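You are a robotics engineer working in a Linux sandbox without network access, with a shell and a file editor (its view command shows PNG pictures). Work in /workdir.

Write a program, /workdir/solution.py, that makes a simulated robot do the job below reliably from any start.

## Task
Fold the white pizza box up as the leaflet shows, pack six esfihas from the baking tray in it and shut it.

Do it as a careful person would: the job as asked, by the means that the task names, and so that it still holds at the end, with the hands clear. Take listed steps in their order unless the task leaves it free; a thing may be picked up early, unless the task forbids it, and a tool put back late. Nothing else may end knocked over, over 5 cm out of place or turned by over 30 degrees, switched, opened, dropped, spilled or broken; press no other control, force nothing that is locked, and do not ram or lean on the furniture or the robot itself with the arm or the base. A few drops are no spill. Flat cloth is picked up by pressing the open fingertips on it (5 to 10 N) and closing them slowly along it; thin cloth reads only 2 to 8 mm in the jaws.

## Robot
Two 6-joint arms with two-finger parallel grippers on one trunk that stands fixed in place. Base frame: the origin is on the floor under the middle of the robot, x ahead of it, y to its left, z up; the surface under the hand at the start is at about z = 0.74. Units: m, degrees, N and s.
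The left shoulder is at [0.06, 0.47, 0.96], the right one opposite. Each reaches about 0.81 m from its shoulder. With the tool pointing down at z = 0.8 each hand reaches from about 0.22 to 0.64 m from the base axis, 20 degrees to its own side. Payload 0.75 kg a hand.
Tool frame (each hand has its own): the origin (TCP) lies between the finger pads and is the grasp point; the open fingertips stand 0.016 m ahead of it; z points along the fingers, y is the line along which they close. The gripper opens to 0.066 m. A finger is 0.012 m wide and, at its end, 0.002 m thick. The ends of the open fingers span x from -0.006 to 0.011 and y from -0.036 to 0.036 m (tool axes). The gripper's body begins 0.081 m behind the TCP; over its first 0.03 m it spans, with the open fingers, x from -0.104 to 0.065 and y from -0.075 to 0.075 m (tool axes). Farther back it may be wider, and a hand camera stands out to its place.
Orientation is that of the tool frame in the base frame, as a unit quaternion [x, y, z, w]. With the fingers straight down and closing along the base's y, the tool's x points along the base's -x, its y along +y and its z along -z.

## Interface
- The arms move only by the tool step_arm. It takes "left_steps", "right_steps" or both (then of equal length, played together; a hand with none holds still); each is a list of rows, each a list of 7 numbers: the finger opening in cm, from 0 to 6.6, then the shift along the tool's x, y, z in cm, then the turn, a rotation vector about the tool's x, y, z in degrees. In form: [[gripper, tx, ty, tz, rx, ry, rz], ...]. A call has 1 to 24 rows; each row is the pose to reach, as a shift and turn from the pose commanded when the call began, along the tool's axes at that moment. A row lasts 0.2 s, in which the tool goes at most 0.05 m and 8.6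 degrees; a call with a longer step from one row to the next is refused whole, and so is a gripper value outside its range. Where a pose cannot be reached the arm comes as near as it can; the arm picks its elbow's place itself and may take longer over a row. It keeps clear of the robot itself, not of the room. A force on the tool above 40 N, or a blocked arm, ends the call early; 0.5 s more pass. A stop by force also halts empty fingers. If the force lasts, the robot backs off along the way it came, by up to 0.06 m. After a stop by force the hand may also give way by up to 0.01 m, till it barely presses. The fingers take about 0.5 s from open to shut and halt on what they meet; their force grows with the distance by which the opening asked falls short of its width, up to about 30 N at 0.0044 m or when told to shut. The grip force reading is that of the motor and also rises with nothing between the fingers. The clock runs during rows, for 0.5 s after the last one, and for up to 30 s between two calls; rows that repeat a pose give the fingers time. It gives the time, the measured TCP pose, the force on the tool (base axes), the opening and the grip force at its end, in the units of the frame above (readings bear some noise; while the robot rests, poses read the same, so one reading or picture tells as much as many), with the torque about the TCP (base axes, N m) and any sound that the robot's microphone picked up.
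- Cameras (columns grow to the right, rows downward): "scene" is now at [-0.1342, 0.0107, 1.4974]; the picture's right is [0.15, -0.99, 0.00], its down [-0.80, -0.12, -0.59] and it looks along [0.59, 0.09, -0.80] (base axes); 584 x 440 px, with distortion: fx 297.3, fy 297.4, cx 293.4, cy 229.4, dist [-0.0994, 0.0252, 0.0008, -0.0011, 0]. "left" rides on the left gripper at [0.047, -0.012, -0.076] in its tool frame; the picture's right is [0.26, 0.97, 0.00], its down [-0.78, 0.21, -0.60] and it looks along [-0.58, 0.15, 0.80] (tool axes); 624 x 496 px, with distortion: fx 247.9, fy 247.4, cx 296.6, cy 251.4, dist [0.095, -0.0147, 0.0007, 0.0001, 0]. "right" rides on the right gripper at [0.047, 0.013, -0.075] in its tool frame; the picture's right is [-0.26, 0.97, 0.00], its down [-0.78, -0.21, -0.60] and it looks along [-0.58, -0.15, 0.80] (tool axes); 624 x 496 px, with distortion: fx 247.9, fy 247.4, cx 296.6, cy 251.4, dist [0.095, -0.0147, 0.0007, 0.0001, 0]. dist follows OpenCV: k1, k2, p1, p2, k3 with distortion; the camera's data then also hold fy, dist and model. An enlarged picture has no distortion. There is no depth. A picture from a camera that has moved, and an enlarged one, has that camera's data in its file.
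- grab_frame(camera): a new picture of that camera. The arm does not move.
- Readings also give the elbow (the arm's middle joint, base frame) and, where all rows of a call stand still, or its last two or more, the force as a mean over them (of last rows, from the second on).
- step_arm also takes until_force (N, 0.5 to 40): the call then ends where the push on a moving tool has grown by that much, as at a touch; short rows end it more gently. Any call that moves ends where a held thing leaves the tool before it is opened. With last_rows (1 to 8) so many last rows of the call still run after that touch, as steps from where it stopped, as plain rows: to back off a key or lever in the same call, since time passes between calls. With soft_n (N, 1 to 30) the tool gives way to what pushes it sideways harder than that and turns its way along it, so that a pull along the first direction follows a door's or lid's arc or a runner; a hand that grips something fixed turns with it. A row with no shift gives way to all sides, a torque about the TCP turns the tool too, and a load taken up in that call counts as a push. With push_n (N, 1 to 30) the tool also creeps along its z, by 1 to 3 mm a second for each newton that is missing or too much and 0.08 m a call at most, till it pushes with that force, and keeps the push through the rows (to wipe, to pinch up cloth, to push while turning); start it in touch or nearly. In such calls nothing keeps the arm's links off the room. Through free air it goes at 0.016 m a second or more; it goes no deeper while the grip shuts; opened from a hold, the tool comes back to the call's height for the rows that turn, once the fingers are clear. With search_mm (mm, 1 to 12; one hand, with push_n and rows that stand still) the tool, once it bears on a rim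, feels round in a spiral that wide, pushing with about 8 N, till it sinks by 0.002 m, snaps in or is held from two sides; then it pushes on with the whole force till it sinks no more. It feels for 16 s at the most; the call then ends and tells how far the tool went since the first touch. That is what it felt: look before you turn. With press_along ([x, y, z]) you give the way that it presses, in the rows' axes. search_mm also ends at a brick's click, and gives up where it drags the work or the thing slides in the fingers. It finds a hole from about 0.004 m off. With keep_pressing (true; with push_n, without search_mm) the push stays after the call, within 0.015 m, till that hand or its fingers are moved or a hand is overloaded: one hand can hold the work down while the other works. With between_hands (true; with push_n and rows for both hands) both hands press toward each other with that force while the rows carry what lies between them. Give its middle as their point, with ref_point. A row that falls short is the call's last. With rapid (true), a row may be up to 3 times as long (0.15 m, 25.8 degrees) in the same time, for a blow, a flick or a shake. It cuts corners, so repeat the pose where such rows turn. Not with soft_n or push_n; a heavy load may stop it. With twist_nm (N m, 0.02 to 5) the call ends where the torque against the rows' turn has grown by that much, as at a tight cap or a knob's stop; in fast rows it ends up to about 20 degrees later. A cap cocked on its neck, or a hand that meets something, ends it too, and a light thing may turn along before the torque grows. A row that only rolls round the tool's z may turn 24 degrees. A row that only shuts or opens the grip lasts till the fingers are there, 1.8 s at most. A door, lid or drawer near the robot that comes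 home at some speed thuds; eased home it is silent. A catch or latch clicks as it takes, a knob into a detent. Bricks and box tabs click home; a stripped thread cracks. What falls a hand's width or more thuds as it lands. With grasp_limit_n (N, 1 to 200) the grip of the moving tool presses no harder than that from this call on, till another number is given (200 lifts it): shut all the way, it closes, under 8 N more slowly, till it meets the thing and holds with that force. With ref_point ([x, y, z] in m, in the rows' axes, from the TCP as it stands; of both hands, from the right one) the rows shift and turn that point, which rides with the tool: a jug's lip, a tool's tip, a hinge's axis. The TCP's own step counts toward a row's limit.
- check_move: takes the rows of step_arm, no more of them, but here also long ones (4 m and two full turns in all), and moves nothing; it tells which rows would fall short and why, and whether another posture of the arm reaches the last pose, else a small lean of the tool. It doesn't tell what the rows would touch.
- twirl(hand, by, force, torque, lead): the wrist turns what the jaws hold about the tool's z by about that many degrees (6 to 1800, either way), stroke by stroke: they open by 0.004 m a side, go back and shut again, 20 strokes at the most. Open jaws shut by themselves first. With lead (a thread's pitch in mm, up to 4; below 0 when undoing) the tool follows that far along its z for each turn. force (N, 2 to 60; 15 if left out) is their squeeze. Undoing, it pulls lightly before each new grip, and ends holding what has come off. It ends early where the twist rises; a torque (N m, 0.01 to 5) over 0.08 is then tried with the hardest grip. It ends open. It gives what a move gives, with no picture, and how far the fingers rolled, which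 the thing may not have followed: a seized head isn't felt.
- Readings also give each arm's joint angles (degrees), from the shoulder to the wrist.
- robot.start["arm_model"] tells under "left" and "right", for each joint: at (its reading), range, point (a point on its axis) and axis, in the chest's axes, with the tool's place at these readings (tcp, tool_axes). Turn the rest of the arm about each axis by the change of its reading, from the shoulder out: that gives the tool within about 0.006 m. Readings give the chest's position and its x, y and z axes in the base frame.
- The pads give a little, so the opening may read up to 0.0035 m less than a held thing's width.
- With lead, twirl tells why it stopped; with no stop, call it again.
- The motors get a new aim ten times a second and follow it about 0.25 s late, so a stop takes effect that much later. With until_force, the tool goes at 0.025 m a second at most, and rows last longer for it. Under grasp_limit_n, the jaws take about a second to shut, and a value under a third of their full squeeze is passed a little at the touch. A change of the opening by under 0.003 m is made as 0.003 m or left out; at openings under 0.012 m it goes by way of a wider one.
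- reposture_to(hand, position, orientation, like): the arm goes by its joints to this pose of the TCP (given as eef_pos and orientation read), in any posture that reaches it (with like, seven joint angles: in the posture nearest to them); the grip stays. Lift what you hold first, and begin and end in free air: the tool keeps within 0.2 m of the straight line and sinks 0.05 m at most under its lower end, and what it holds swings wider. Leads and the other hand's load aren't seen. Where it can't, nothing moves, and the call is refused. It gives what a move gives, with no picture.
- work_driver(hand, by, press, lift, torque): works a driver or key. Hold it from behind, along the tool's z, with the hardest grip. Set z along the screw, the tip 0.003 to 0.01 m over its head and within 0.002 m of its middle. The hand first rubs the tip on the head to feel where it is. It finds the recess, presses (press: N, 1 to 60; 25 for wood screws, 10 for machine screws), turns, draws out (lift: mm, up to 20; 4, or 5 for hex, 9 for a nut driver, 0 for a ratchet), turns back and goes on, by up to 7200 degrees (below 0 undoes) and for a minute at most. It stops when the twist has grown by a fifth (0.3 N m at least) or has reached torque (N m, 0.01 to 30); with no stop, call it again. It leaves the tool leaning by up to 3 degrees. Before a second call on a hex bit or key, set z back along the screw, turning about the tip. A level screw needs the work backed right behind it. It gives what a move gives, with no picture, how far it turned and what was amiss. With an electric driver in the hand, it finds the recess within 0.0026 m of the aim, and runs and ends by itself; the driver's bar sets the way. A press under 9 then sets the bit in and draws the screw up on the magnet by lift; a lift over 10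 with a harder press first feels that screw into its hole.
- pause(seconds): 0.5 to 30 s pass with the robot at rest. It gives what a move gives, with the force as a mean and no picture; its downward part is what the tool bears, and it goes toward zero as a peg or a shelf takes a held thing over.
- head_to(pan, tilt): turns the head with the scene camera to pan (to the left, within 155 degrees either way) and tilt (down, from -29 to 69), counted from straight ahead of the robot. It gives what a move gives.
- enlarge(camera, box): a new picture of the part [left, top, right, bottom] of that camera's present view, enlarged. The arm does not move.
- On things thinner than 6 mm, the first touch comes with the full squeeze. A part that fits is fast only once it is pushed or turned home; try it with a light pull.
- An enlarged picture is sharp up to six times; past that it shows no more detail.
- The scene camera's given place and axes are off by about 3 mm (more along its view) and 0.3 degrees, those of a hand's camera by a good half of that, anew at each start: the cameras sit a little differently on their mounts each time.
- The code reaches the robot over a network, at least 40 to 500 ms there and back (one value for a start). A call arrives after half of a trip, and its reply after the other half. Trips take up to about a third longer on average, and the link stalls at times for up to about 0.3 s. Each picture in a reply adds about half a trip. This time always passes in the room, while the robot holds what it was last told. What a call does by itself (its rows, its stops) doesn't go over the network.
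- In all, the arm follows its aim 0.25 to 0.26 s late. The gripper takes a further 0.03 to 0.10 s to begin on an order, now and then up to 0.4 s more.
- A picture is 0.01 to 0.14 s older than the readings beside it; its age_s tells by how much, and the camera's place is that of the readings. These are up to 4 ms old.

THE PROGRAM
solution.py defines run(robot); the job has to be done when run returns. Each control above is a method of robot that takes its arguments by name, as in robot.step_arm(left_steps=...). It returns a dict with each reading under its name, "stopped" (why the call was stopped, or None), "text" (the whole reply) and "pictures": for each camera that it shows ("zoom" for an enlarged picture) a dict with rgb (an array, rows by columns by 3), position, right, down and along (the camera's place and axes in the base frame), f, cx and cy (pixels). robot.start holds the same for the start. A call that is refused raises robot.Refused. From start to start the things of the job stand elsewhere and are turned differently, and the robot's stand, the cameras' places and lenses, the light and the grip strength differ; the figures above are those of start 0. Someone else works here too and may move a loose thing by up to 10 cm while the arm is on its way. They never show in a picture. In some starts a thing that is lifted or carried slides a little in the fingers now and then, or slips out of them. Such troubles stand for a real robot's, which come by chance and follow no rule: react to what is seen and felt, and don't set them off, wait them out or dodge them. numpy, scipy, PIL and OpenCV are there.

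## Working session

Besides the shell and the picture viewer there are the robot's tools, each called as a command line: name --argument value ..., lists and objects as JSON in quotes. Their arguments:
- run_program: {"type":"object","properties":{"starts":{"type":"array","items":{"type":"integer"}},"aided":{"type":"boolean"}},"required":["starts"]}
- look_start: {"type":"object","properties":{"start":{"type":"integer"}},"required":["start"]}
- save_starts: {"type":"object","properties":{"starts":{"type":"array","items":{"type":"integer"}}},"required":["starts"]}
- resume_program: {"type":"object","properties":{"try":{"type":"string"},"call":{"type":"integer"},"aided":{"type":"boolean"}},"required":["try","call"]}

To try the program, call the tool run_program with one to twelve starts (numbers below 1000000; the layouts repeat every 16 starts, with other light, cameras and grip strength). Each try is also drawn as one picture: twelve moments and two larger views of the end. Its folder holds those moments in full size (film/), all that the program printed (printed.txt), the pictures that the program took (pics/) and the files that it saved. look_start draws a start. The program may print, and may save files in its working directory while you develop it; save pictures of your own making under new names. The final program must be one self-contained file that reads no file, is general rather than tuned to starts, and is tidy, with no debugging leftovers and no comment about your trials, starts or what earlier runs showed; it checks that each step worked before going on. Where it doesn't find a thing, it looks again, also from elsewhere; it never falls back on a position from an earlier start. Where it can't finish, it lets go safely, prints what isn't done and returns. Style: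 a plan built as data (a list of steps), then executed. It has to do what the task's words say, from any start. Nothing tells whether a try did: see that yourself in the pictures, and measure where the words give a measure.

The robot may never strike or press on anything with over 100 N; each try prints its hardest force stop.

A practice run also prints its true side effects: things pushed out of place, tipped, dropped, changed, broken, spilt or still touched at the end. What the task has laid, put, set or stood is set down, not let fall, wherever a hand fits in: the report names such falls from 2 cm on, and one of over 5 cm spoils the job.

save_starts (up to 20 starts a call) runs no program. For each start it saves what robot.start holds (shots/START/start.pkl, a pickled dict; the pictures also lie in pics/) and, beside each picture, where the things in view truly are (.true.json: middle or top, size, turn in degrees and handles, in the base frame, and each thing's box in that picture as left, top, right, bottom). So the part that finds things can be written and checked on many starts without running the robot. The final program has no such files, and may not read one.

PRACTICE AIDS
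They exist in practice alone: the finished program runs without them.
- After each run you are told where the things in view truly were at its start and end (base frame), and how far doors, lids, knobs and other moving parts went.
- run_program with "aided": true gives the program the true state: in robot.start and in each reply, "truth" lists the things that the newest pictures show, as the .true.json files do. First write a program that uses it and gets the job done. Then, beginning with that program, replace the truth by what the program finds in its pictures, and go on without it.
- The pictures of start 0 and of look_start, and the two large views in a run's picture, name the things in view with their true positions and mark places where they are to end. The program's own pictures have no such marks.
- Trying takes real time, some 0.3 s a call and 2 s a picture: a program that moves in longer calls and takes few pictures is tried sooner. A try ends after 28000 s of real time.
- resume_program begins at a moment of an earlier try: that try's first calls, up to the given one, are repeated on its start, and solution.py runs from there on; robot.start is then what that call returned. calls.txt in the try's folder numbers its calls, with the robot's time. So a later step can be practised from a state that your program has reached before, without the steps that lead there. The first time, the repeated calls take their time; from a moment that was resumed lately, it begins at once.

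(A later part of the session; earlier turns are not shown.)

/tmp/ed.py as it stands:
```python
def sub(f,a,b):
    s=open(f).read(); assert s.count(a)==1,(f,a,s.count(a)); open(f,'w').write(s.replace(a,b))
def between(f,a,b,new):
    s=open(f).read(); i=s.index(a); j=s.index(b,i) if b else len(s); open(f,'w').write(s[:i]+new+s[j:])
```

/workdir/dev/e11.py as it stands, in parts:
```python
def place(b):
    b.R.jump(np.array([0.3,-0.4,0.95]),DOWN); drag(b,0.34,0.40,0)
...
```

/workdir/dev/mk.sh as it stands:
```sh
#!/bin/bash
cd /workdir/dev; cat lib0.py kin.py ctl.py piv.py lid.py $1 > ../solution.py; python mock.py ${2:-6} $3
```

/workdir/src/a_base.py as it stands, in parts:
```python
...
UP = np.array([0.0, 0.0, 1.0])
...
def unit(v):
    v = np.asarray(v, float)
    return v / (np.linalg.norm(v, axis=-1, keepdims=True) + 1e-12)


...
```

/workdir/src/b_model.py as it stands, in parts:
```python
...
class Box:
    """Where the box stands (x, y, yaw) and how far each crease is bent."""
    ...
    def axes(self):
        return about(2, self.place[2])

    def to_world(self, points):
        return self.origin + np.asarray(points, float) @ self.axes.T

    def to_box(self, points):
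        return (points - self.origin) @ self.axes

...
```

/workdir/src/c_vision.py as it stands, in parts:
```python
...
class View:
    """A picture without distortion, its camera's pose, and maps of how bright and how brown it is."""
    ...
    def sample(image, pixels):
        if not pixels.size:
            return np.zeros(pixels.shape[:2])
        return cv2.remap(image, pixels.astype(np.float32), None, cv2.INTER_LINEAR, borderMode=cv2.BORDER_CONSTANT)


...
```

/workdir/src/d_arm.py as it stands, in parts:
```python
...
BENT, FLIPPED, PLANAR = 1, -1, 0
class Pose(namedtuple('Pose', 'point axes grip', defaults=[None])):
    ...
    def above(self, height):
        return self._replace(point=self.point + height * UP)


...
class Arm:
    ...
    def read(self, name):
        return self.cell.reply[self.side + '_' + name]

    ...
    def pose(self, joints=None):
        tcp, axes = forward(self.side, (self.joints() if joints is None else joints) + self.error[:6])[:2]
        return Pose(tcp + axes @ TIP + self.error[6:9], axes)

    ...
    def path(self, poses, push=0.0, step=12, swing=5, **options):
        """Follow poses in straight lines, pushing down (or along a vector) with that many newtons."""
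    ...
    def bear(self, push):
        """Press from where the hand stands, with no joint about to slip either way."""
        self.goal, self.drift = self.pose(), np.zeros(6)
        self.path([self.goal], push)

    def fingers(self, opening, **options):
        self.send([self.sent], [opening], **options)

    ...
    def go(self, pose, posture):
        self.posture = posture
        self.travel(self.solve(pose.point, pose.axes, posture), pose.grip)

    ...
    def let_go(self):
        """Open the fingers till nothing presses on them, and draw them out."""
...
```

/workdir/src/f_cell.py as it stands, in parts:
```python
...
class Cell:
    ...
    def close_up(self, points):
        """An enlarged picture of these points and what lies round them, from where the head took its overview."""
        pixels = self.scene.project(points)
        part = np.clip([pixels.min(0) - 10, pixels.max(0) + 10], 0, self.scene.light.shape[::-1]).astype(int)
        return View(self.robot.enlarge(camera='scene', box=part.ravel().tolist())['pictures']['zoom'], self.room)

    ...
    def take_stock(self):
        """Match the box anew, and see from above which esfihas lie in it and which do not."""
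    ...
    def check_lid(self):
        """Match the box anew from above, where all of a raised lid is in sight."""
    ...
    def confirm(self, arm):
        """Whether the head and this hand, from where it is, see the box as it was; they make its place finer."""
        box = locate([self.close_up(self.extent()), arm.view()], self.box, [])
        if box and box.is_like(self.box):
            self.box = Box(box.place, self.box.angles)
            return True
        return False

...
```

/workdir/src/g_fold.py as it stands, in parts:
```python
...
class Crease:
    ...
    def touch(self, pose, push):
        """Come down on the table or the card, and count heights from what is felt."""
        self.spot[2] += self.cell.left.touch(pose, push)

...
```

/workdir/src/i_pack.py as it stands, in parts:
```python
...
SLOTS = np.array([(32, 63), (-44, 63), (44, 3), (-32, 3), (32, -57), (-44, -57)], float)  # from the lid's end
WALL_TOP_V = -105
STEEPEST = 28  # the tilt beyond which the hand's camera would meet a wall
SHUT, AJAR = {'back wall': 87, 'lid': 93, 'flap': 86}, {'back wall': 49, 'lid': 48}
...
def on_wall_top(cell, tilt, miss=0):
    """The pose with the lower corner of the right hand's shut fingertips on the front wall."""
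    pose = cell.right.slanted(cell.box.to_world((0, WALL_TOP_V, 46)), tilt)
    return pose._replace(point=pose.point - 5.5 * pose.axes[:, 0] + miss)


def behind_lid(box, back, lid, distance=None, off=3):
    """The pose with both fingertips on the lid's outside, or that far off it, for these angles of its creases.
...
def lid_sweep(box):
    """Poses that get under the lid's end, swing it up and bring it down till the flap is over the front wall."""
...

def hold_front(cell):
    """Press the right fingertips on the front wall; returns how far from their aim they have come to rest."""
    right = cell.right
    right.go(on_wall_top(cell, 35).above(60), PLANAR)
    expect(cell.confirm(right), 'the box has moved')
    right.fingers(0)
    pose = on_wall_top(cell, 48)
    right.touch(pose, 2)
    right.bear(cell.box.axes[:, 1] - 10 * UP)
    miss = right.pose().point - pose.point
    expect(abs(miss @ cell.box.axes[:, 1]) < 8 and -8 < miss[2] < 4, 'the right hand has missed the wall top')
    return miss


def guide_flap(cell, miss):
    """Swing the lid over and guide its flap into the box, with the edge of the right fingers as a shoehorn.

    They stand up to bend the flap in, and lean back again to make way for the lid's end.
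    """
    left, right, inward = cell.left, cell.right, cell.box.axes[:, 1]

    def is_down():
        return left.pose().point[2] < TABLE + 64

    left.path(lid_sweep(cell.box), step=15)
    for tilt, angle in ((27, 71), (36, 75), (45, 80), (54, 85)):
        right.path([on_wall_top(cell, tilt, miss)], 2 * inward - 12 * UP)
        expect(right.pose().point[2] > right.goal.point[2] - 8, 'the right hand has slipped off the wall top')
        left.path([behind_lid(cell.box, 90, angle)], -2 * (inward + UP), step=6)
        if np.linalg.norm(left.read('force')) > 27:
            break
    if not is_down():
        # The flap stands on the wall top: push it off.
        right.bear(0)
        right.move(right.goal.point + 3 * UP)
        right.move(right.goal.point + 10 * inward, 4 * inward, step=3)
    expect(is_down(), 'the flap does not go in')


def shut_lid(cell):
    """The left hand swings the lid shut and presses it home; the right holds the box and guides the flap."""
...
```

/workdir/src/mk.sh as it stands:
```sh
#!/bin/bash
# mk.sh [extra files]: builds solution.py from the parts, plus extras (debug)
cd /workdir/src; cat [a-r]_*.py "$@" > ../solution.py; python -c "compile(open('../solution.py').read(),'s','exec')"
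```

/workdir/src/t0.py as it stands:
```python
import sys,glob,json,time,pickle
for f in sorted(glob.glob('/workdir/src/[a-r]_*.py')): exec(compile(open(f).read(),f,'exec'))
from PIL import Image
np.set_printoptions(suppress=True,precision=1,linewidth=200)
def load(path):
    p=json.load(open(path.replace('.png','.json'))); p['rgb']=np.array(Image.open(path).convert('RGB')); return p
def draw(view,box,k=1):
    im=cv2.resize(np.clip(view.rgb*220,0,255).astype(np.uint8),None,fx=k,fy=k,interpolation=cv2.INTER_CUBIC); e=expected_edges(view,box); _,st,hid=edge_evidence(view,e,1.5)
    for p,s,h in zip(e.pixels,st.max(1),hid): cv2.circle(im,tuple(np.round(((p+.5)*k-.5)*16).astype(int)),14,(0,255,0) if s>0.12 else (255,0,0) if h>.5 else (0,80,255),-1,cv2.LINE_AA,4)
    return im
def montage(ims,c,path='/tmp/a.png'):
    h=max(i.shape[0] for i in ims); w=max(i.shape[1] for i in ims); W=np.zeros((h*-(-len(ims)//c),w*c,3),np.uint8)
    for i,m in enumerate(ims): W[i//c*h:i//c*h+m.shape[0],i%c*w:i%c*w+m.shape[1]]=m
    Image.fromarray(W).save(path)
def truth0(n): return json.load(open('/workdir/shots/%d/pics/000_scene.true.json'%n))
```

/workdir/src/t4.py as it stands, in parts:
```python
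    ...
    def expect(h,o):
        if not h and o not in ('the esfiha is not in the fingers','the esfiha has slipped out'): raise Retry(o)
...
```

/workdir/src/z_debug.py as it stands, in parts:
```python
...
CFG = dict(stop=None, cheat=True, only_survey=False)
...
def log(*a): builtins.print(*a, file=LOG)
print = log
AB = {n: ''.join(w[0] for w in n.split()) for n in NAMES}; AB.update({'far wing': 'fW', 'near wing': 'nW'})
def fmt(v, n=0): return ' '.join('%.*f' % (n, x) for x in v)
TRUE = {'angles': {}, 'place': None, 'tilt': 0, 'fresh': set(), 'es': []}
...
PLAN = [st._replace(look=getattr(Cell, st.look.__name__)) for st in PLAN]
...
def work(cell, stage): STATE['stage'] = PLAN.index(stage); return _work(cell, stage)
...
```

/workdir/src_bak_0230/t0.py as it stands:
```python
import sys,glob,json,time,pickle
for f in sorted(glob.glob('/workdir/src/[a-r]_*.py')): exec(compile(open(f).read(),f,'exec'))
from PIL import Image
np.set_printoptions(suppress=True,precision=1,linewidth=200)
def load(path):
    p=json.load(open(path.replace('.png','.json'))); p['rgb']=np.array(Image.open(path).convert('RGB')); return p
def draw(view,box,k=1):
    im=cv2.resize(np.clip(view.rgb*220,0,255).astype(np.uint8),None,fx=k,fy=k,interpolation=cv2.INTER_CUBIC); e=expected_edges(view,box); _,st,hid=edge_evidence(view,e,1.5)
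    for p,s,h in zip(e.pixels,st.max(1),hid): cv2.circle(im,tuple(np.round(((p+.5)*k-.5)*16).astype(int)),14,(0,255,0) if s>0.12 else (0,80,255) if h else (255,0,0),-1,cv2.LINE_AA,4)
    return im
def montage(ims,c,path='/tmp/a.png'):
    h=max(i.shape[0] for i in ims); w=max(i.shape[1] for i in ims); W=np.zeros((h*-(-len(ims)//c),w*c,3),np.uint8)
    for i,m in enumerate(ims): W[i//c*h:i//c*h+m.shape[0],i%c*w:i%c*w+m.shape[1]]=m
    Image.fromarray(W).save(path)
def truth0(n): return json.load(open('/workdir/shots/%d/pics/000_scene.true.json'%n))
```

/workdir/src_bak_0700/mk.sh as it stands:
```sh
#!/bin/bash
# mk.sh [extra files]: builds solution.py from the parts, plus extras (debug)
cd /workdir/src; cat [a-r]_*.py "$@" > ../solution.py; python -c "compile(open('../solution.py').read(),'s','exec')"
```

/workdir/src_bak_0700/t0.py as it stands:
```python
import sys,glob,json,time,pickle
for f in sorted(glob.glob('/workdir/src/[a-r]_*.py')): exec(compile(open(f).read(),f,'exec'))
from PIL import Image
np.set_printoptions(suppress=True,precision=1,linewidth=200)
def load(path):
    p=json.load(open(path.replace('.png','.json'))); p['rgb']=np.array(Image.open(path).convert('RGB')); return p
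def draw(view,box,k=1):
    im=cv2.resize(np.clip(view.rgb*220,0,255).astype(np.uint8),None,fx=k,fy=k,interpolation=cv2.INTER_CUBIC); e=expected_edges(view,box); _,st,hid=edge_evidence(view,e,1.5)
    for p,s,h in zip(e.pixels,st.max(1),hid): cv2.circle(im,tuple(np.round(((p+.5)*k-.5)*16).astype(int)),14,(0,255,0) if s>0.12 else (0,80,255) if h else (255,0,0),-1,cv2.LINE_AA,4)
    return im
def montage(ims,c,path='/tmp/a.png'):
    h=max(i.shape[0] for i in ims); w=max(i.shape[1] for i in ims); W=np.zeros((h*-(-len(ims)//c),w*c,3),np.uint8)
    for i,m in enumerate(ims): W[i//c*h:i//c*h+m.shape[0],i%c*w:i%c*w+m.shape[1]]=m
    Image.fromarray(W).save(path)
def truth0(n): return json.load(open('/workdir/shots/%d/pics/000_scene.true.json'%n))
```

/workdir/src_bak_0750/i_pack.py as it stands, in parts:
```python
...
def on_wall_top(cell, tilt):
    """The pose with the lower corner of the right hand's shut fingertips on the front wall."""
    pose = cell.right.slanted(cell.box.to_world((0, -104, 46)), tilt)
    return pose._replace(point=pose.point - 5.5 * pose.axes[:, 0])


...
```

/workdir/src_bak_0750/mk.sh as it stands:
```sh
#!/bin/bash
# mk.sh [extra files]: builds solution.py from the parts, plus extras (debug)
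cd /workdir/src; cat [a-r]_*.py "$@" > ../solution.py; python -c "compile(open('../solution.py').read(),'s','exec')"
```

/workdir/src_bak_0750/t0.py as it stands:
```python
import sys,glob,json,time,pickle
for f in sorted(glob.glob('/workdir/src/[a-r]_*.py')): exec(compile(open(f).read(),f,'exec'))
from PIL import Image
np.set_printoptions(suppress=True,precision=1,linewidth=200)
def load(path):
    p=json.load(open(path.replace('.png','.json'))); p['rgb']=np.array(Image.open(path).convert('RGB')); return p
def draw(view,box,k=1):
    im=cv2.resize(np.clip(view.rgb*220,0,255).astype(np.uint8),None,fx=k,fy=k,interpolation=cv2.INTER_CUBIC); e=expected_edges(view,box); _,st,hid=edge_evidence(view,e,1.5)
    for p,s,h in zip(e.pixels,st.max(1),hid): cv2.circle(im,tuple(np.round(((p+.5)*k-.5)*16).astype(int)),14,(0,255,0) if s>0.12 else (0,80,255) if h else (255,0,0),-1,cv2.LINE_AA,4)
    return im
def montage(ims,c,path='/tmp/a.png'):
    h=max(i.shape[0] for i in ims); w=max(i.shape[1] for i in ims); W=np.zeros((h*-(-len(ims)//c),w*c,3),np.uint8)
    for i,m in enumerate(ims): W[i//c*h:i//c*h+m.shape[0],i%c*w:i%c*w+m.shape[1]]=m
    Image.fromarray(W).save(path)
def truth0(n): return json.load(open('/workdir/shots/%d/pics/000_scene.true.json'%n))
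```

View /tmp/a.png

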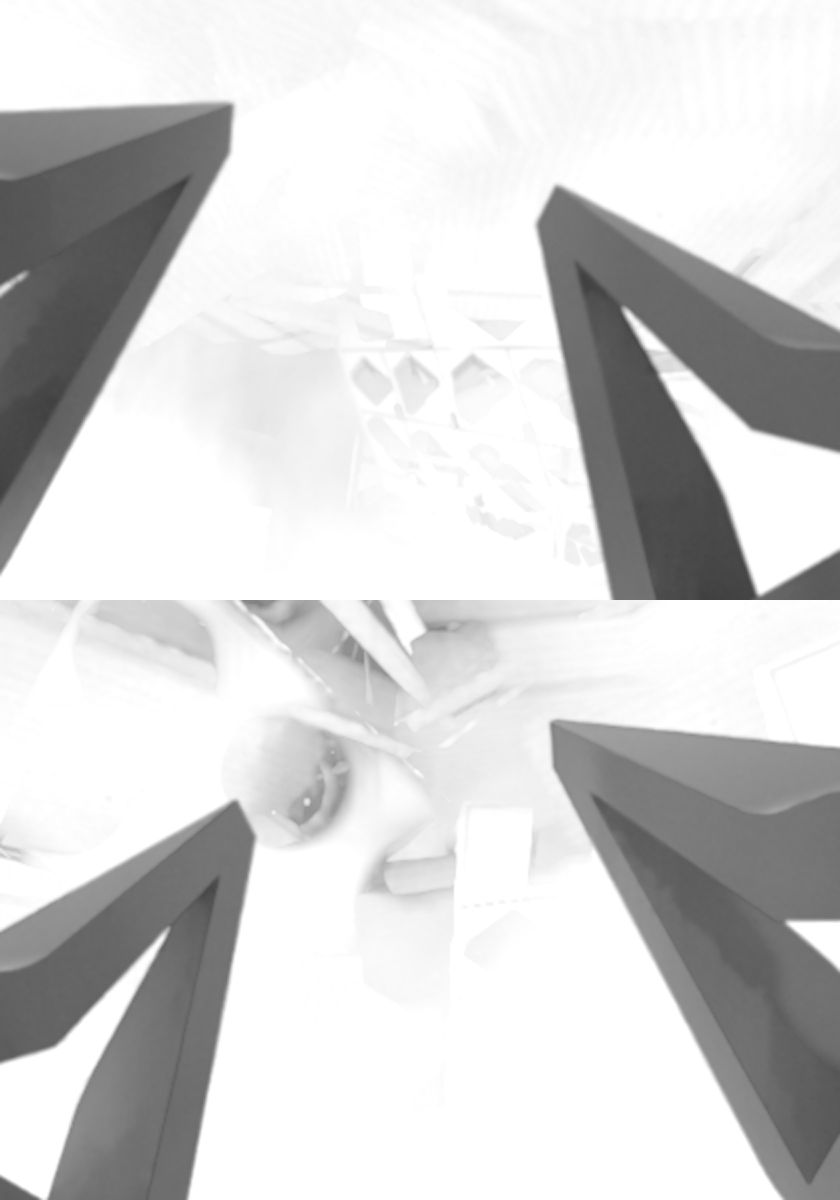

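```bash
cd /workdir/src; cat > /tmp/s4.py <<'E'
exec(open('/workdir/src/t0.py').read())
D=pickle.load(open('/tmp/fing.pkl','rb'))
def back(d,px,y):
    r=d['axes']@np.r_[(np.array(px)-d['c'])/d['f'],1]; return d['eye']+r*(y-d['eye'][1])/r[1]
L=[d for d in D if d['side']=='left'][0]
P=lambda x,y:(100+x/2,120+y/2)
print([back(L,P(*p),-33) for p in((232,102),(230,152),(60,465))],[back(L,P(*p),33) for p in((557,185),(537,223),(608,590))])
def proj(d,pts,s):
    p=(pts-d['eye']-s)@d['axes']; return p[...,:2]/p[...,2:]*d['f']+d['c']
def lines(m):  # per finger three segments
    a,b,c,e=m.reshape(4,3); t=np.linspace(.15,.85,8)[:,None]
    seg=[(a,b),(b,c),(c,e)]
    return [(np.array([p+(q-p)*k for k in t])*[1,s,1],(q-p)*[1,s,1],s) for p,q in seg for s in(1,-1)]
def meas(d,m,s,reach):
    out=[]
    for pts,t,sg in lines(m):
        px=proj(d,pts,s); al=unit(proj(d,pts+unit(t)*.1,s)-px); n=al[:,::-1]*[1,-1]*-sg
        off=np.arange(-reach,reach+.1,.25); g=View.sample(d['m'],px[:,None]+n[:,None]*off[:,None])
        st=np.abs(g[:,4:]-g[:,:-4])/(np.maximum(g[:,4:],g[:,:-4])+.6); k=st.argmax(1); out.append((px+n*off[2:-2][k][:,None],n))
    return out
def res(d,m,s,M): return np.concatenate([((proj(d,pts,s)-q)*n).sum(1) for (pts,_,_),(q,n) in zip(lines(m),M)])
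m=np.array([14,50,-20, 8.5,34,15, -3,33,15, -20,33,-28.]); S=np.zeros((len(D),3))
for reach in (16,12,8,5,3,3):
    M=[meas(d,m,s,reach) for d,s in zip(D,S)]
    def f(x):
        mm,SS=x[:12],x[12:].reshape(-1,3)
        return np.concatenate([res(d,mm,s,q) for d,s,q in zip(D,SS,M)]+[SS.ravel()/3,(mm[[2,11,7,10]]-[-20,-28,33,33])*[10,10,3,3]])
    x=least_squares(f,np.r_[m,S.ravel()],loss='soft_l1',f_scale=.5).x; m,S=x[:12],x[12:].reshape(-1,3)
print(np.round(m.reshape(4,3),2).tolist())
for d,s,q in zip(D,S,M): print(d['r'],d['side'],s,d['err'][9:12],'diff',d['err'][9:12]-s,'true',d['eye']+s,'rms %.2f'%np.sqrt(np.mean(res(d,m,s,q)**2)))
E=np.array([d['err'][9:12] for d in D])-S; print(S.mean(0),S.std(0),E.mean(0),E.std(0))
E
python /tmp/s4.py
```

```text
[array([  9.6, -33. ,  14.6]), array([ -1.1, -33. ,  16. ]), array([ -6.8, -33. , -47.4])] [array([ 8.2, 33. , 17.2]), array([-1.5, 33. , 17.4]), array([-16.5,  33. , -49. ])]
[[16.31, 47.54, -20.0], [11.17, 31.02, 10.42], [1.83, 30.75, 9.79], [-12.09, 34.65, -28.0]]
105_start0 left [ 0.1  1.2 -0.9] [-3.5  1.4 -0. ] diff [-3.6  0.1  0.8] true [ 46.4 -11.2 -76.2] rms 0.32
105_start10 left [ 0.9  0.9 -0.9] [ 0.4 -0.1  0.9] diff [-0.5 -1.   1.8] true [ 47.3 -11.5 -75.7] rms 0.27
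105_start14 left [-0.1 -0.1  0.8] [-1.3 -0.9  2.3] diff [-1.2 -0.8  1.5] true [ 46.5 -12.5 -75. ] rms 0.48
105_start2 left [-0.2  0.3 -2.3] [-2.   0.1 -1.4] diff [-1.8 -0.1  0.9] true [ 46.6 -11.9 -77.2] rms 0.31
105_start2 right [ 3.1  0.9 -2. ] [ 3.7  0.3 -1.3] diff [ 0.6 -0.6  0.7] true [ 50.1  12.1 -77.2] rms 0.36
105_start3 left [-0.6  1.6 -0.2] [-2.4 -0.   1.1] diff [-1.7 -1.6  1.3] true [ 46.4 -11.5 -75.2] rms 0.34
105_start3 right [ 2.4 -1.6 -2. ] [ 2.   0.9 -1.7] diff [-0.4  2.5  0.3] true [ 48.8  11.8 -77.2] rms 0.32
105_start4 left [-0.3  1.2  1.3] [-2.2  0.5  2.5] diff [-1.9 -0.7  1.1] true [ 47.2 -11.4 -73.7] rms 0.59
105_start7 left [ 2.2  1.1 -1.8] [-0.1 -0.1 -0.2] diff [-2.3 -1.1  1.6] true [ 49.1 -11.7 -77.1] rms 0.21
105_start7 right [-0.9 -2.2  1. ] [ 0.8  0.7 -0.1] diff [ 1.7  2.9 -1.1] true [ 47.1  11.3 -74.3] rms 0.29
105_start8 left [-1.1  1.   2.8] [-2.8  0.8  4.3] diff [-1.7 -0.2  1.5] true [ 45.3 -12.  -72.4] rms 0.20
106_start0 left [-0.2  1.3 -1.1] [-3.7  1.1 -0.6] diff [-3.5 -0.2  0.5] true [ 46.3 -11.2 -76.3] rms 0.26
106_start0 right [ 0.4 -1.6 -0.6] [ 0.8 -1.7  2. ] diff [ 0.4 -0.1  2.6] true [ 48.5  10.8 -75.9] rms 0.28
106_start10 left [ 0.4  0.8 -0.3] [ 0.4 -0.5  0.5] diff [ 0.  -1.3  0.8] true [ 47.4 -11.3 -75.8] rms 0.26
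106_start10 right [ 2.5 -1.1 -0.8] [ 0.9 -1.  -1. ] diff [-1.6  0.1 -0.2] true [ 48.7  10.8 -75.7] rms 0.19
106_start4 left [-0.3  1.   1.3] [-2.2  0.3  2.8] diff [-1.9 -0.7  1.5] true [ 47.2 -11.3 -73.7] rms 0.30
106_start4 right [-1.4 -0.7  0.3] [0.1 0.6 1.5] diff [1.5 1.3 1.1] true [ 46.1  12.7 -74.3] rms 0.47
106_start8 left [-1.3  1.1  3.1] [-3.2  0.8  4.2] diff [-1.9 -0.3  1.2] true [ 45.5 -11.9 -72.3] rms 0.28
106_start8 right [-3.4 -0.7  1.7] [-3.5  0.3 -0.1] diff [-0.1  1.1 -1.8] true [ 44.8  12.5 -73.8] rms 0.26
[ 0.1  0.2 -0. ] [1.5 1.1 1.5] [-1.  -0.   0.8] [1.4 1.2 1. ]
```

```bash
cd /workdir/src; cat > /tmp/e3.py <<'E'
exec(open('/tmp/ed.py').read())
between('i_pack.py','def hold_front','def guide_flap','''def hold_front(cell):
    """Press the right fingertips on the front wall; returns how far from their aim they have come to rest."""
    right, inward = cell.right, cell.box.axes[:, 1]

    def off(ahead, height):
        return on_wall_top(cell, 48, ahead * inward + height * UP)

    right.go(on_wall_top(cell, 35).above(60), PLANAR)
    expect(cell.confirm(right), 'the box has moved')
    right.fingers(0)
    # The wall top is narrow; pushing the box a little puts the wall right at the fingertips.
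    right.path([off(-22, 15), off(-22, -15)])
    right.path([off(-BEFORE + 7, -15)], step=3)
    cell.box.place[:2] += inward[:2] * ((right.pose().point - off(-BEFORE, -15).point) @ inward)
    right.path([off(-17, -13), off(-15, 8)])
    right.touch(off(0, 0), 2)
    right.bear(inward - 10 * UP)
    miss = right.pose().point - off(0, 0).point
    expect(abs(miss @ inward) < 6 and -8 < miss[2] < 6, 'the right hand has missed the wall top')
    return miss


''')
sub('i_pack.py',"WALL_TOP_V = -105\n","BEFORE = 12.5\n")
sub('i_pack.py',"(0, WALL_TOP_V, 46)","(0, -104, 46)")
E
python /tmp/e3.py; cat > cfg.py <<'E'
CFG['cheat']=False
def _r(cell):
    global BEFORE
    BEFORE = 12.5
    log('MARK', cell.robot.n)
    try: shut_lid(cell)
    except Retry as e: log('again', e); let_go(cell)
    cell.check_lid()
CFG['resume']=_r
E
./mk.sh z_debug.py
```

```text
(no output)
```

resume_program --try "094_start1" --call 702 --aided true

```text
start 1: the program ran to its end; ended at 1343 s after 36 calls; force stops 0; side effects: esfiha tray was pushed out of place; picture: runs/109_start1/film.png
truly, at the start (base frame, m): white pizza box middle [0.351, 0.308, 0.741], turned -6.0 degrees; esfiha middle [0.427, -0.12, 0.753], turned 131.0 degrees; white pizza box inside top [0.351, 0.31, 0.743], turned -6.0 degrees; esfiha middle [0.467, -0.049, 0.753], turned 81.0 degrees; esfiha middle [0.324, 0.031, 0.753], turned -119.0 degrees; esfiha middle [0.356, -0.08, 0.753], turned 31.0 degrees; esfiha middle [0.284, -0.04, 0.753], turned -69.0 degrees; esfiha middle [0.396, -0.009, 0.753], turned -19.0 degrees; white pizza box right side middle [0.474, 0.296, 0.741], turned to 0.0 degrees (shut 90.0, open 0.0); white pizza box right front ear middle [0.46, 0.166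, 0.741], turned to 0.0 degrees (shut 90.0, open 0.0); white pizza box front wall middle [0.338, 0.181, 0.741], turned to -0.0 degrees (shut 90.0, open 0.0); white pizza box wall top middle [0.336, 0.156, 0.741], turned to 0.0 degrees (shut 90.0, open 0.0); white pizza box right back ear middle [0.486, 0.423, 0.741], turned to 0.0 degrees (shut 90.0, open 0.0); leaflet middle [0.682, 0.249, 0.873], turned -84.0 degrees; white pizza box inner wall middle [0.333, 0.132, 0.741], turned to 0.0 degrees (shut 90.0, open 0.0); white pizza box back wall middle [0.364, 0.436, 0.741], turned to -0.0 degrees (shut 90.0, open 0.0)
truly, at the end (base frame, m): white pizza box middle [0.301, 0.053, 0.741], turned -6.0 degrees; white pizza box inside top [0.301, 0.054, 0.743], turned -6.0 degrees; white pizza box lid flap middle [0.335, 0.407, 0.801], turned to 55.1 degrees (shut 90.0, open 0.0); white pizza box right lid wing middle [0.421, 0.291, 0.785], turned to 89.9 degrees (shut 90.0, open 0.0); white pizza box left lid wing middle [0.229, 0.31, 0.785], turned to 91.2 degrees (shut 90.0, open 0.0); white pizza box lid middle [0.325, 0.3, 0.768], turned to -2.2 degrees (shut 90.0, open 0.0)
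truly, parts that move: white pizza box right side turns from 90 (shut) to 0 (open) degrees: 0 at the start, 0 to 91.4 on the way, 90.5 at the end; white pizza box right front ear turns from 90 (shut) to 0 (open) degrees: 0 at the start, 0 to 0 on the way, 0 at the end; white pizza box front wall turns from 90 (shut) to 0 (open) degrees: -0 at the start, -0 to 89.3 on the way, 89.3 at the end; white pizza box wall top turns from 90 (shut) to 0 (open) degrees: 0 at the start, 0 to 91.4 on the way, 91.4 at the end; white pizza box right back ear turns from 90 (shut) to 0 (open) degrees: 0 at the start, 0 to 86.7 on the way, 85 at the end; white pizza box inner wall turns from 90 (shut) to 0 (open) degrees: 0 at the start, 0 to 87.6 on the way, 87.6 at the end; white pizza box back wall turns from 90 (shut) to 0 (open) degrees: -0 at the start, -0 to 44.3 on the way, 12.2 at the end; white pizza box lid flap turns from 90 (shut) to 0 (open) degrees: 55.2 at the start, 55.1 to 81.8 on the way, 55.1 at the end
done calls 34 real 80 f=55 nW=91 fW=90 nbe=82 bw=12 fbe=85 fs=90 ns=89 wt=91 iw=88 fw=89 nfe=90
```

```bash
cd /workdir/runs; awk '/MARK/{n++} n==1' $(ls -d 1* | tail -1)/log.txt | cut -c1-170
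```

```text
MARK 2
   3 reposture_to  fs=91
   4 swing_to l @ 2 384 111 e -0 -1 3 F -5 -5 2 g 50.0 0N ns=91 box 341 223 -10  
   5 reposture_to  wt=91 iw=88 fw=89 nfe=90
 confirm right True 8 pic 3 t 1280 place 340 223 -10 d -1.1 0.6 -0.7  
   9 fingers r @ -2 -99 115 e -1 -0 6 F -4 -8 -0 g 0.0 25N  box 341 223 -10  
   10 hold_front r @ 0 -119 39 e 2 3 4 F -0 -3 2 g 0.0 25N  box 341 223 -10  
   11 hold_front r @ -6 -112 35 e -0 -1 0 F -5 -7 3 g 0.0 25N  box 344 228 -9 5 
   12 hold_front r @ -5 -115 60 e 0 1 2 F 1 2 -5 g 0.0 25N  box 344 230 -9  
   13 touch r @ -6 -101 58 e -1 -0 -0 F -4 -7 2 g 0.0 25N  box 344 230 -9  
   14 settle r @ -5 -100 59 e -0 1 1 F -4 -7 2 g 0.0 25N  box 344 230 -9  
   15 settle r @ -5 -101 57 e 0 -0 -1 F -4 -9 2 g 0.0 24N  box 344 230 -9  
   16 touch r @ -7 -100 48 e -2 1 2 F -4 -5 5 g 0.0 25N  box 344 230 -9  
   17 bear r @ -11 -101 47 e -4 -1 -1 F 2 1 10 g 0.0 25N  box 344 230 -9  
   18 guide_flap l @ 4 286 142 e 7 264 59 F 5 4 -4 g 50.0 0N l=7 ns=90 box 344 229 -9 2 
   19 guide_flap l @ 2 196 116 e -1 54 34 F -0 1 3 g 50.0 0N l=10 box 316 113 -11 7 
   20 guide_flap l @ 2 201 83 e 0 1 1 F 1 3 3 g 50.0 0N f=82 l=12 nbe=85 bw=44 fbe=87 box 313 54 -9  
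   21 guide_flap r @ -16 66 16 e -9 -15 -30 F -5 -12 2 g 0.0 25N  box 313 52 -9  
again: the right hand has slipped off the wall top
   22 shut_lid l @ 4 230 93 e 1 1 -0 F 1 -0 -5 g 50.0 0N f=58 l=7 bw=37 box 313 52 -9 4 
   23 shut_lid r @ -16 53 28 e -0 1 -0 F 6 11 -5 g 0.0 25N  box 313 52 -9 4 
   24 shut_lid r @ -20 -57 53 e -0 1 -1 F 4 7 -4 g 0.0 25N  box 313 52 -9 5 
   25 shut_lid l @ 26 316 267 e -1 0 -101 F 1 0 -4 g 50.0 0N nbe=82 bw=12 fbe=85 box 307 50 -6  
   26 shut_lid l @ 26 316 367 e -0 -0 -1 F 0 1 -3 g 50.0 0N  box 307 50 -6  
   27 fingers r @ -16 -55 53 e 1 -1 0 F 1 5 -3 g 65.7 0N  box 307 50 -6  
   28 swing_to r @ -9 -37 302 e 0 1 -5 F 4 6 0 g 65.7 0N f=55 box 307 50 -6  
   29 reposture_to  l=-2
   30 fingers l @ 26 315 370 e -1 -1 2 F -2 0 -3 g 65.9 0N  box 307 50 -6  
 LID 34 pic 5 t 1331 place 337 253 -10 d 30.4 203.3 -4.3 bw=16 l=96 f=83 BAD fW 6/90 nW 4/91 f 83/55 l 96/-2
```

```bash
cd /workdir/src; cat > cfg.py <<'E'
CFG['cheat']=False
def _r(cell):
    global BEFORE
    cell.right.measured = False
    cell.take_stock()
    work(cell, PLAN[6])
    log('MARK', cell.robot.n)
    try: shut_lid(cell)
    except Retry as e: log('again', e); let_go(cell)
    cell.check_lid()
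CFG['resume']=_r
E
./mk.sh z_debug.py
```

```text
(no output)
```

resume_program --try "094_start1" --call 702 --aided true

```text
start 1: the program ran to its end; ended at 1759 s after 343 calls; force stops 1, the hardest at 40 N; side effects: none; picture: runs/110_start1/film.png
truly, at the start (base frame, m): white pizza box middle [0.351, 0.308, 0.741], turned -6.0 degrees; esfiha middle [0.427, -0.12, 0.753], turned 131.0 degrees; white pizza box inside top [0.351, 0.31, 0.743], turned -6.0 degrees; esfiha middle [0.467, -0.049, 0.753], turned 81.0 degrees; esfiha middle [0.324, 0.031, 0.753], turned -119.0 degrees; esfiha middle [0.356, -0.08, 0.753], turned 31.0 degrees; esfiha middle [0.284, -0.04, 0.753], turned -69.0 degrees; esfiha middle [0.396, -0.009, 0.753], turned -19.0 degrees; white pizza box right side middle [0.474, 0.296, 0.741], turned to 0.0 degrees (shut 90.0, open 0.0); white pizza box right front ear middle [0.46, 0.166, 0.741], turned to 0.0 degrees (shut 90.0, open 0.0); white pizza box front wall middle [0.338, 0.181, 0.741], turned to -0.0 degrees (shut 90.0, open 0.0); white pizza box wall top middle [0.336, 0.156, 0.741], turned to 0.0 degrees (shut 90.0, open 0.0); white pizza box right back ear middle [0.486, 0.423, 0.741], turned to 0.0 degrees (shut 90.0, open 0.0); leaflet middle [0.682, 0.249, 0.873], turned -84.0 degrees; white pizza box inner wall middle [0.333, 0.132, 0.741], turned to 0.0 degrees (shut 90.0, open 0.0); white pizza box back wall middle [0.364, 0.436, 0.741], turned to -0.0 degrees (shut 90.0, open 0.0)
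truly, at the end (base frame, m): white pizza box middle [0.34, 0.234, 0.741], turned -9.0 degrees; esfiha middle [0.383, 0.293, 0.752], turned -151.0 degrees; white pizza box inside top [0.34, 0.236, 0.743], turned -9.0 degrees; esfiha middle [0.305, 0.307, 0.752], turned -54.0 degrees; esfiha middle [0.384, 0.233, 0.752], turned -101.0 degrees; esfiha middle [0.31, 0.248, 0.752], turned 44.0 degrees; esfiha middle [0.364, 0.178, 0.752], turned 2.0 degrees; esfiha middle [0.289, 0.187, 0.752], turned 119.0 degrees; white pizza box lid flap middle [0.356, 0.333, 0.986], turned to 55.7 degrees (shut 90.0, open 0.0); white pizza box lid middle [0.359, 0.357, 0.876], turned to 44.1 degrees (shut 90.0, open 0.0); white pizza box left lid wing middle [0.261, 0.355, 0.878], turned to 91.2 degrees (shut 90.0, open 0.0); white pizza box right lid wing middle [0.452, 0.325, 0.878], turned to 89.9 degrees (shut 90.0, open 0.0); white pizza box back wall middle [0.359, 0.353, 0.758], turned to 51.1 degrees (shut 90.0, open 0.0); white pizza box left back ear middle [0.28, 0.35, 0.763], turned to 86.3 degrees (shut 90.0, open 0.0); white pizza box right back ear middle [0.432, 0.325, 0.763], turned to 87.2 degrees (shut 90.0, open 0.0)
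truly, parts that move: white pizza box right side turns from 90 (shut) to 0 (open) degrees: 0 at the start, 0 to 91.4 on the way, 91.4 at the end; white pizza box right front ear turns from 90 (shut) to 0 (open) degrees: 0 at the start, 0 to 89.6 on the way, 89.6 at the end; white pizza box front wall turns from 90 (shut) to 0 (open) degrees: -0 at the start, -0 to 90.6 on the way, 89.3 at the end; white pizza box wall top turns from 90 (shut) to 0 (open) degrees: 0 at the start, 0 to 91.4 on the way, 91 at the end; white pizza box right back ear turns from 90 (shut) to 0 (open) degrees: 0 at the start, 0 to 90 on the way, 87.2 at the end; white pizza box inner wall turns from 90 (shut) to 0 (open) degrees: 0 at the start, 0 to 88.1 on the way, 88.1 at the end; white pizza box back wall turns from 90 (shut) to 0 (open) degrees: -0 at the start, -0 to 90.8 on the way, 51.1 at the end; white pizza box lid flap turns from 90 (shut) to 0 (open) degrees: 55.2 at the start, 55.1 to 94.3 on the way, 55.7 at the end
done calls 341 real 496 f=56 nW=91 l=44 fW=90 nbe=86 bw=51 fbe=87 wt=91 fs=91 iw=88 ns=89 fw=89 nfe=90 ffe=90
```

```bash
cd /workdir/runs; awk '/MARK/{n++} n==1 || /again|MEAS/' $(ls -d 1* | tail -1)/log.txt | cut -c1-170
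```

```text
again: the box has moved
again: the box has moved
MEASURED right [ 0.7 -0.1 -0.3 -2.1  0.5 -0.2  4.  -0.9 -5.  -1.3  0.7  0.8 -0.2 -0.  -0. ] box [340.5 223.3 -10.4] [341.1 222.6  -9.7]
again: the esfiha has moved
MARK 301
 confirm right True 307 pic 87 t 1693 place 337 224 -11 d -0.3 1.6 -0.8  BAD f 51/55
   308 fingers r @ -3 -99 115 e -1 1 6 F -3 -6 1 g 0.0 26N  box 337 223 -10  
   309 hold_front r @ -1 -120 36 e 0 0 1 F -3 -6 3 g 0.0 26N  box 337 223 -10  
   310 hold_front r @ -2 -114 34 e -0 -2 -1 F -4 -8 3 g 0.0 26N  box 339 231 -10  
   311 hold_front r @ -3 -116 59 e -1 1 0 F 1 1 -4 g 0.0 26N  box 339 231 -10  
   312 touch r @ -3 -103 57 e -2 -1 -1 F -3 -9 4 g 0.0 26N  box 339 231 -10  
   313 settle r @ -3 -101 58 e -1 1 -1 F -3 -7 3 g 0.0 26N  box 339 231 -10  
   314 settle r @ -2 -102 58 e -0 0 -0 F 3 9 -5 g 0.0 26N  box 339 231 -10  
   315 touch r @ 0 -101 51 e 2 2 5 F -3 -6 7 g 0.0 26N  box 339 232 -10  
   316 bear r @ 0 -102 51 e 0 -1 0 F 3 4 9 g 0.0 26N  box 339 232 -10  
   317 guide_flap l @ 1 273 153 e 2 253 70 F 5 4 -3 g 50.2 0N l=9 ns=90 box 339 232 -10  
   318 guide_flap l @ 0 76 106 e 1 56 24 F 2 0 6 g 50.0 0N l=29 bw=91 fbe=90 box 339 232 -10  
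   319 guide_flap l @ -1 22 82 e -1 2 0 F -1 2 3 g 50.0 0N l=69 box 339 232 -10  
   320 guide_flap r @ -0 -101 50 e -1 -0 -0 F -4 -7 15 g 0.0 26N f=89 l=67 box 339 232 -10  
   321 guide_flap l @ 0 17 80 e 1 2 1 F -4 7 6 g 50.0 0N f=94 l=71 box 339 232 -10  
   322 guide_flap r @ -1 -104 49 e -1 -5 -1 F 3 4 8 g 0.0 26N f=84 box 339 230 -10  
   323 guide_flap l @ -1 14 78 e 0 3 4 F -3 13 17 g 50.0 0N l=72 box 339 230 -10  
   324 guide_flap r @ 1 -107 47 e -1 -9 -4 F -1 -3 12 g 0.0 26N f=75 l=74 fw=91 box 339 229 -11  
   325 guide_flap l @ -0 12 76 e 1 4 10 F -9 20 29 g 51.1 3N  box 339 229 -11  
   326 bear r @ 1 -108 46 e -0 -0 0 F -3 -6 3 g 0.0 26N f=74 fw=89 box 339 229 -11  
   327 guide_flap r @ -0 -111 44 e 3 -5 -5 F -0 -2 -8 g 0.0 25N f=70 box 342 227 -10  
   328 guide_flap r @ 2 -112 44 e 11 -11 -5 F 0 0 0 g 0.0 0N l=76 box 346 231 -9  ['stopped in row 5 (right hand): the force on the tool passed its limit at 40 N (the rea
again: stopped in row 5 (right hand): the force on the tool passed its limit at 40 N (the readings are from after the stop); the commanded pose is now the measured one
   329 shut_lid l @ 1 59 105 e 7 13 11 F -1 0 -3 g 50.0 0N l=60 bw=75 fbe=89 box 346 231 -9  
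   330 shut_lid r @ -1 -125 56 e -3 1 -0 F 4 10 -5 g 0.0 0N  box 346 231 -9  
   331 shut_lid r @ -4 -235 81 e -2 1 -1 F 4 6 -4 g 0.0 0N f=56 nbe=88 box 346 231 -9  
   332 shut_lid l @ -4 147 276 e 0 15 -92 F 1 0 -4 g 50.0 0N l=44 box 346 231 -9  
   333 shut_lid l @ -4 147 376 e -0 15 7 F 0 1 -3 g 50.0 0N  box 346 231 -9  
   334 fingers r @ -4 -236 81 e -2 -0 0 F 3 5 -3 g 65.9 0N  box 346 231 -9  
   336 reposture_to  nbe=86 bw=51 fbe=87
   337 fingers l @ -5 146 377 e -1 15 9 F -0 0 -3 g 65.9 0N  box 346 231 -9  
 LID 341 pic 89 t 1754 place 345 232 -9 d -1.3 1.2 -0.4 bw=53 l=43 f=55 
```

```bash
cd /workdir/src; awk '$2>=1676 && $2<=1695' ../runs/110_start1/calls.txt | cut -c1-60; grep -B3 "^MARK" ../runs/110_start1/log.txt | cut -c1-150; cat > cfg.py <<'E'
CFG['cheat']=False
def _r(cell):
    global guide_flap
    def snap(tag):
        v = cell.close_up(cell.box.to_world(list(product((-40, 40), (-150, -50), (20, 130)))))
        r = cell.right; log('SNAP', tag, cell.robot.pics, 'right', fmt(Box(TRUE['place']).to_box(r.pose().point), 1), 'F', fmt(r.read('force')), ' '.join('%s=%.1f' % (AB[n], TRUE['angles'][n]) for n in ('back wall', 'lid', 'flap', 'far wing', 'near wing')))
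    def guide_flap(cell, miss):
        left, right, inward = cell.left, cell.right, cell.box.axes[:, 1]
        left.path(lid_sweep(cell.box), step=15); snap('swept')
        right.path([on_wall_top(cell, 27, miss)], 2 * inward - 12 * UP); snap('pivot')
        for angle in (70, 72, 74, 76, 78, 80, 83, 86):
            left.path([behind_lid(cell.box, 90, angle)], -2 * (inward + UP), step=6); snap(angle)
            if np.linalg.norm(left.read('force')) > 32: break
    log('MARK', cell.robot.n)
    try: shut_lid(cell)
    except Retry as e: log('again', e); let_go(cell)
    cell.check_lid()
CFG['resume']=_r
E
./mk.sh z_debug.py
```

```text
994 1677.7 s step_arm
995 1678.8 s step_arm
996 1679.9 s step_arm
997 1681.1 s reposture_to
998 1681.3 s grab_frame
999 1681.5 s enlarge
1000 1683.8 s reposture_to
1001 1684.9 s head_to
1002 1685.0 s grab_frame
1003 1685.3 s enlarge
1004 1688.2 s reposture_to
1005 1689.5 s step_arm
1006 1692.0 s reposture_to
1007 1692.8 s step_arm
1008 1693.0 s enlarge
1009 1693.2 s grab_frame
1010 1694.8 s step_arm
   293 fingers l @ -46 -59 76 e -0 -1 0 F 2 -1 -3 g 65.9 0N  box 337 223 -10  
 LOOK 297 pic 83 t 1681 place 335 223 -11 d -1.9 0.0 -0.8  
 STOCK 301 [[-42, -54], [-45, 67], [34, 66], [-31, 9], [33, -51], [44, 6]] 0 true [[36, 65, 12], [-44, 67, 12], [45, 6, 12], [-30, 10, 12], [35, -51, 
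MARK 301
```

resume_program --try "110_start1" --call 1003 --aided true

```text
start 1: the program ran to its end; ended at 1756 s after 55 calls; force stops 1, the hardest at 52 N; side effects: none; picture: runs/111_start1/film.png
truly, at the start (base frame, m): white pizza box middle [0.351, 0.308, 0.741], turned -6.0 degrees; esfiha middle [0.427, -0.12, 0.753], turned 131.0 degrees; white pizza box inside top [0.351, 0.31, 0.743], turned -6.0 degrees; esfiha middle [0.467, -0.049, 0.753], turned 81.0 degrees; esfiha middle [0.324, 0.031, 0.753], turned -119.0 degrees; esfiha middle [0.356, -0.08, 0.753], turned 31.0 degrees; esfiha middle [0.284, -0.04, 0.753], turned -69.0 degrees; esfiha middle [0.396, -0.009, 0.753], turned -19.0 degrees; white pizza box right side middle [0.474, 0.296, 0.741], turned to 0.0 degrees (shut 90.0, open 0.0); white pizza box right front ear middle [0.46, 0.166, 0.741], turned to 0.0 degrees (shut 90.0, open 0.0); white pizza box front wall middle [0.338, 0.181, 0.741], turned to -0.0 degrees (shut 90.0, open 0.0); white pizza box wall top middle [0.336, 0.156, 0.741], turned to 0.0 degrees (shut 90.0, open 0.0); white pizza box right back ear middle [0.486, 0.423, 0.741], turned to 0.0 degrees (shut 90.0, open 0.0); leaflet middle [0.682, 0.249, 0.873], turned -84.0 degrees; white pizza box inner wall middle [0.333, 0.132, 0.741], turned to 0.0 degrees (shut 90.0, open 0.0); white pizza box back wall middle [0.364, 0.436, 0.741], turned to -0.0 degrees (shut 90.0, open 0.0)
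truly, at the end (base frame, m): white pizza box middle [0.333, 0.234, 0.741], turned -9.0 degrees; esfiha middle [0.279, 0.186, 0.752], turned 117.0 degrees; white pizza box back wall middle [0.351, 0.341, 0.763], turned to 86.1 degrees (shut 90.0, open 0.0); white pizza box lid middle [0.335, 0.243, 0.801], turned to 84.5 degrees (shut 90.0, open 0.0)
truly, parts that move: white pizza box right side turns from 90 (shut) to 0 (open) degrees: 0 at the start, 0 to 91.4 on the way, 90.6 at the end; white pizza box right front ear turns from 90 (shut) to 0 (open) degrees: 0 at the start, 0 to 0 on the way, 0 at the end; white pizza box front wall turns from 90 (shut) to 0 (open) degrees: -0 at the start, -0 to 90.6 on the way, 89.3 at the end; white pizza box wall top turns from 90 (shut) to 0 (open) degrees: 0 at the start, 0 to 93.8 on the way, 93.8 at the end; white pizza box right back ear turns from 90 (shut) to 0 (open) degrees: 0 at the start, 0 to 89.3 on the way, 89.3 at the end; white pizza box inner wall turns from 90 (shut) to 0 (open) degrees: 0 at the start, 0 to 87.7 on the way, 86.5 at the end; white pizza box back wall turns from 90 (shut) to 0 (open) degrees: -0 at the start, -0 to 90.8 on the way, 86.1 at the end; white pizza box lid flap turns from 90 (shut) to 0 (open) degrees: 55.2 at the start, 55.1 to 96.8 on the way, 85.7 at the end
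done calls 53 real 99 f=86 nW=91 l=84 fW=90 nbe=89 bw=86 fbe=89 fs=91 wt=94 iw=86 fw=89 nfe=90 ns=90
```

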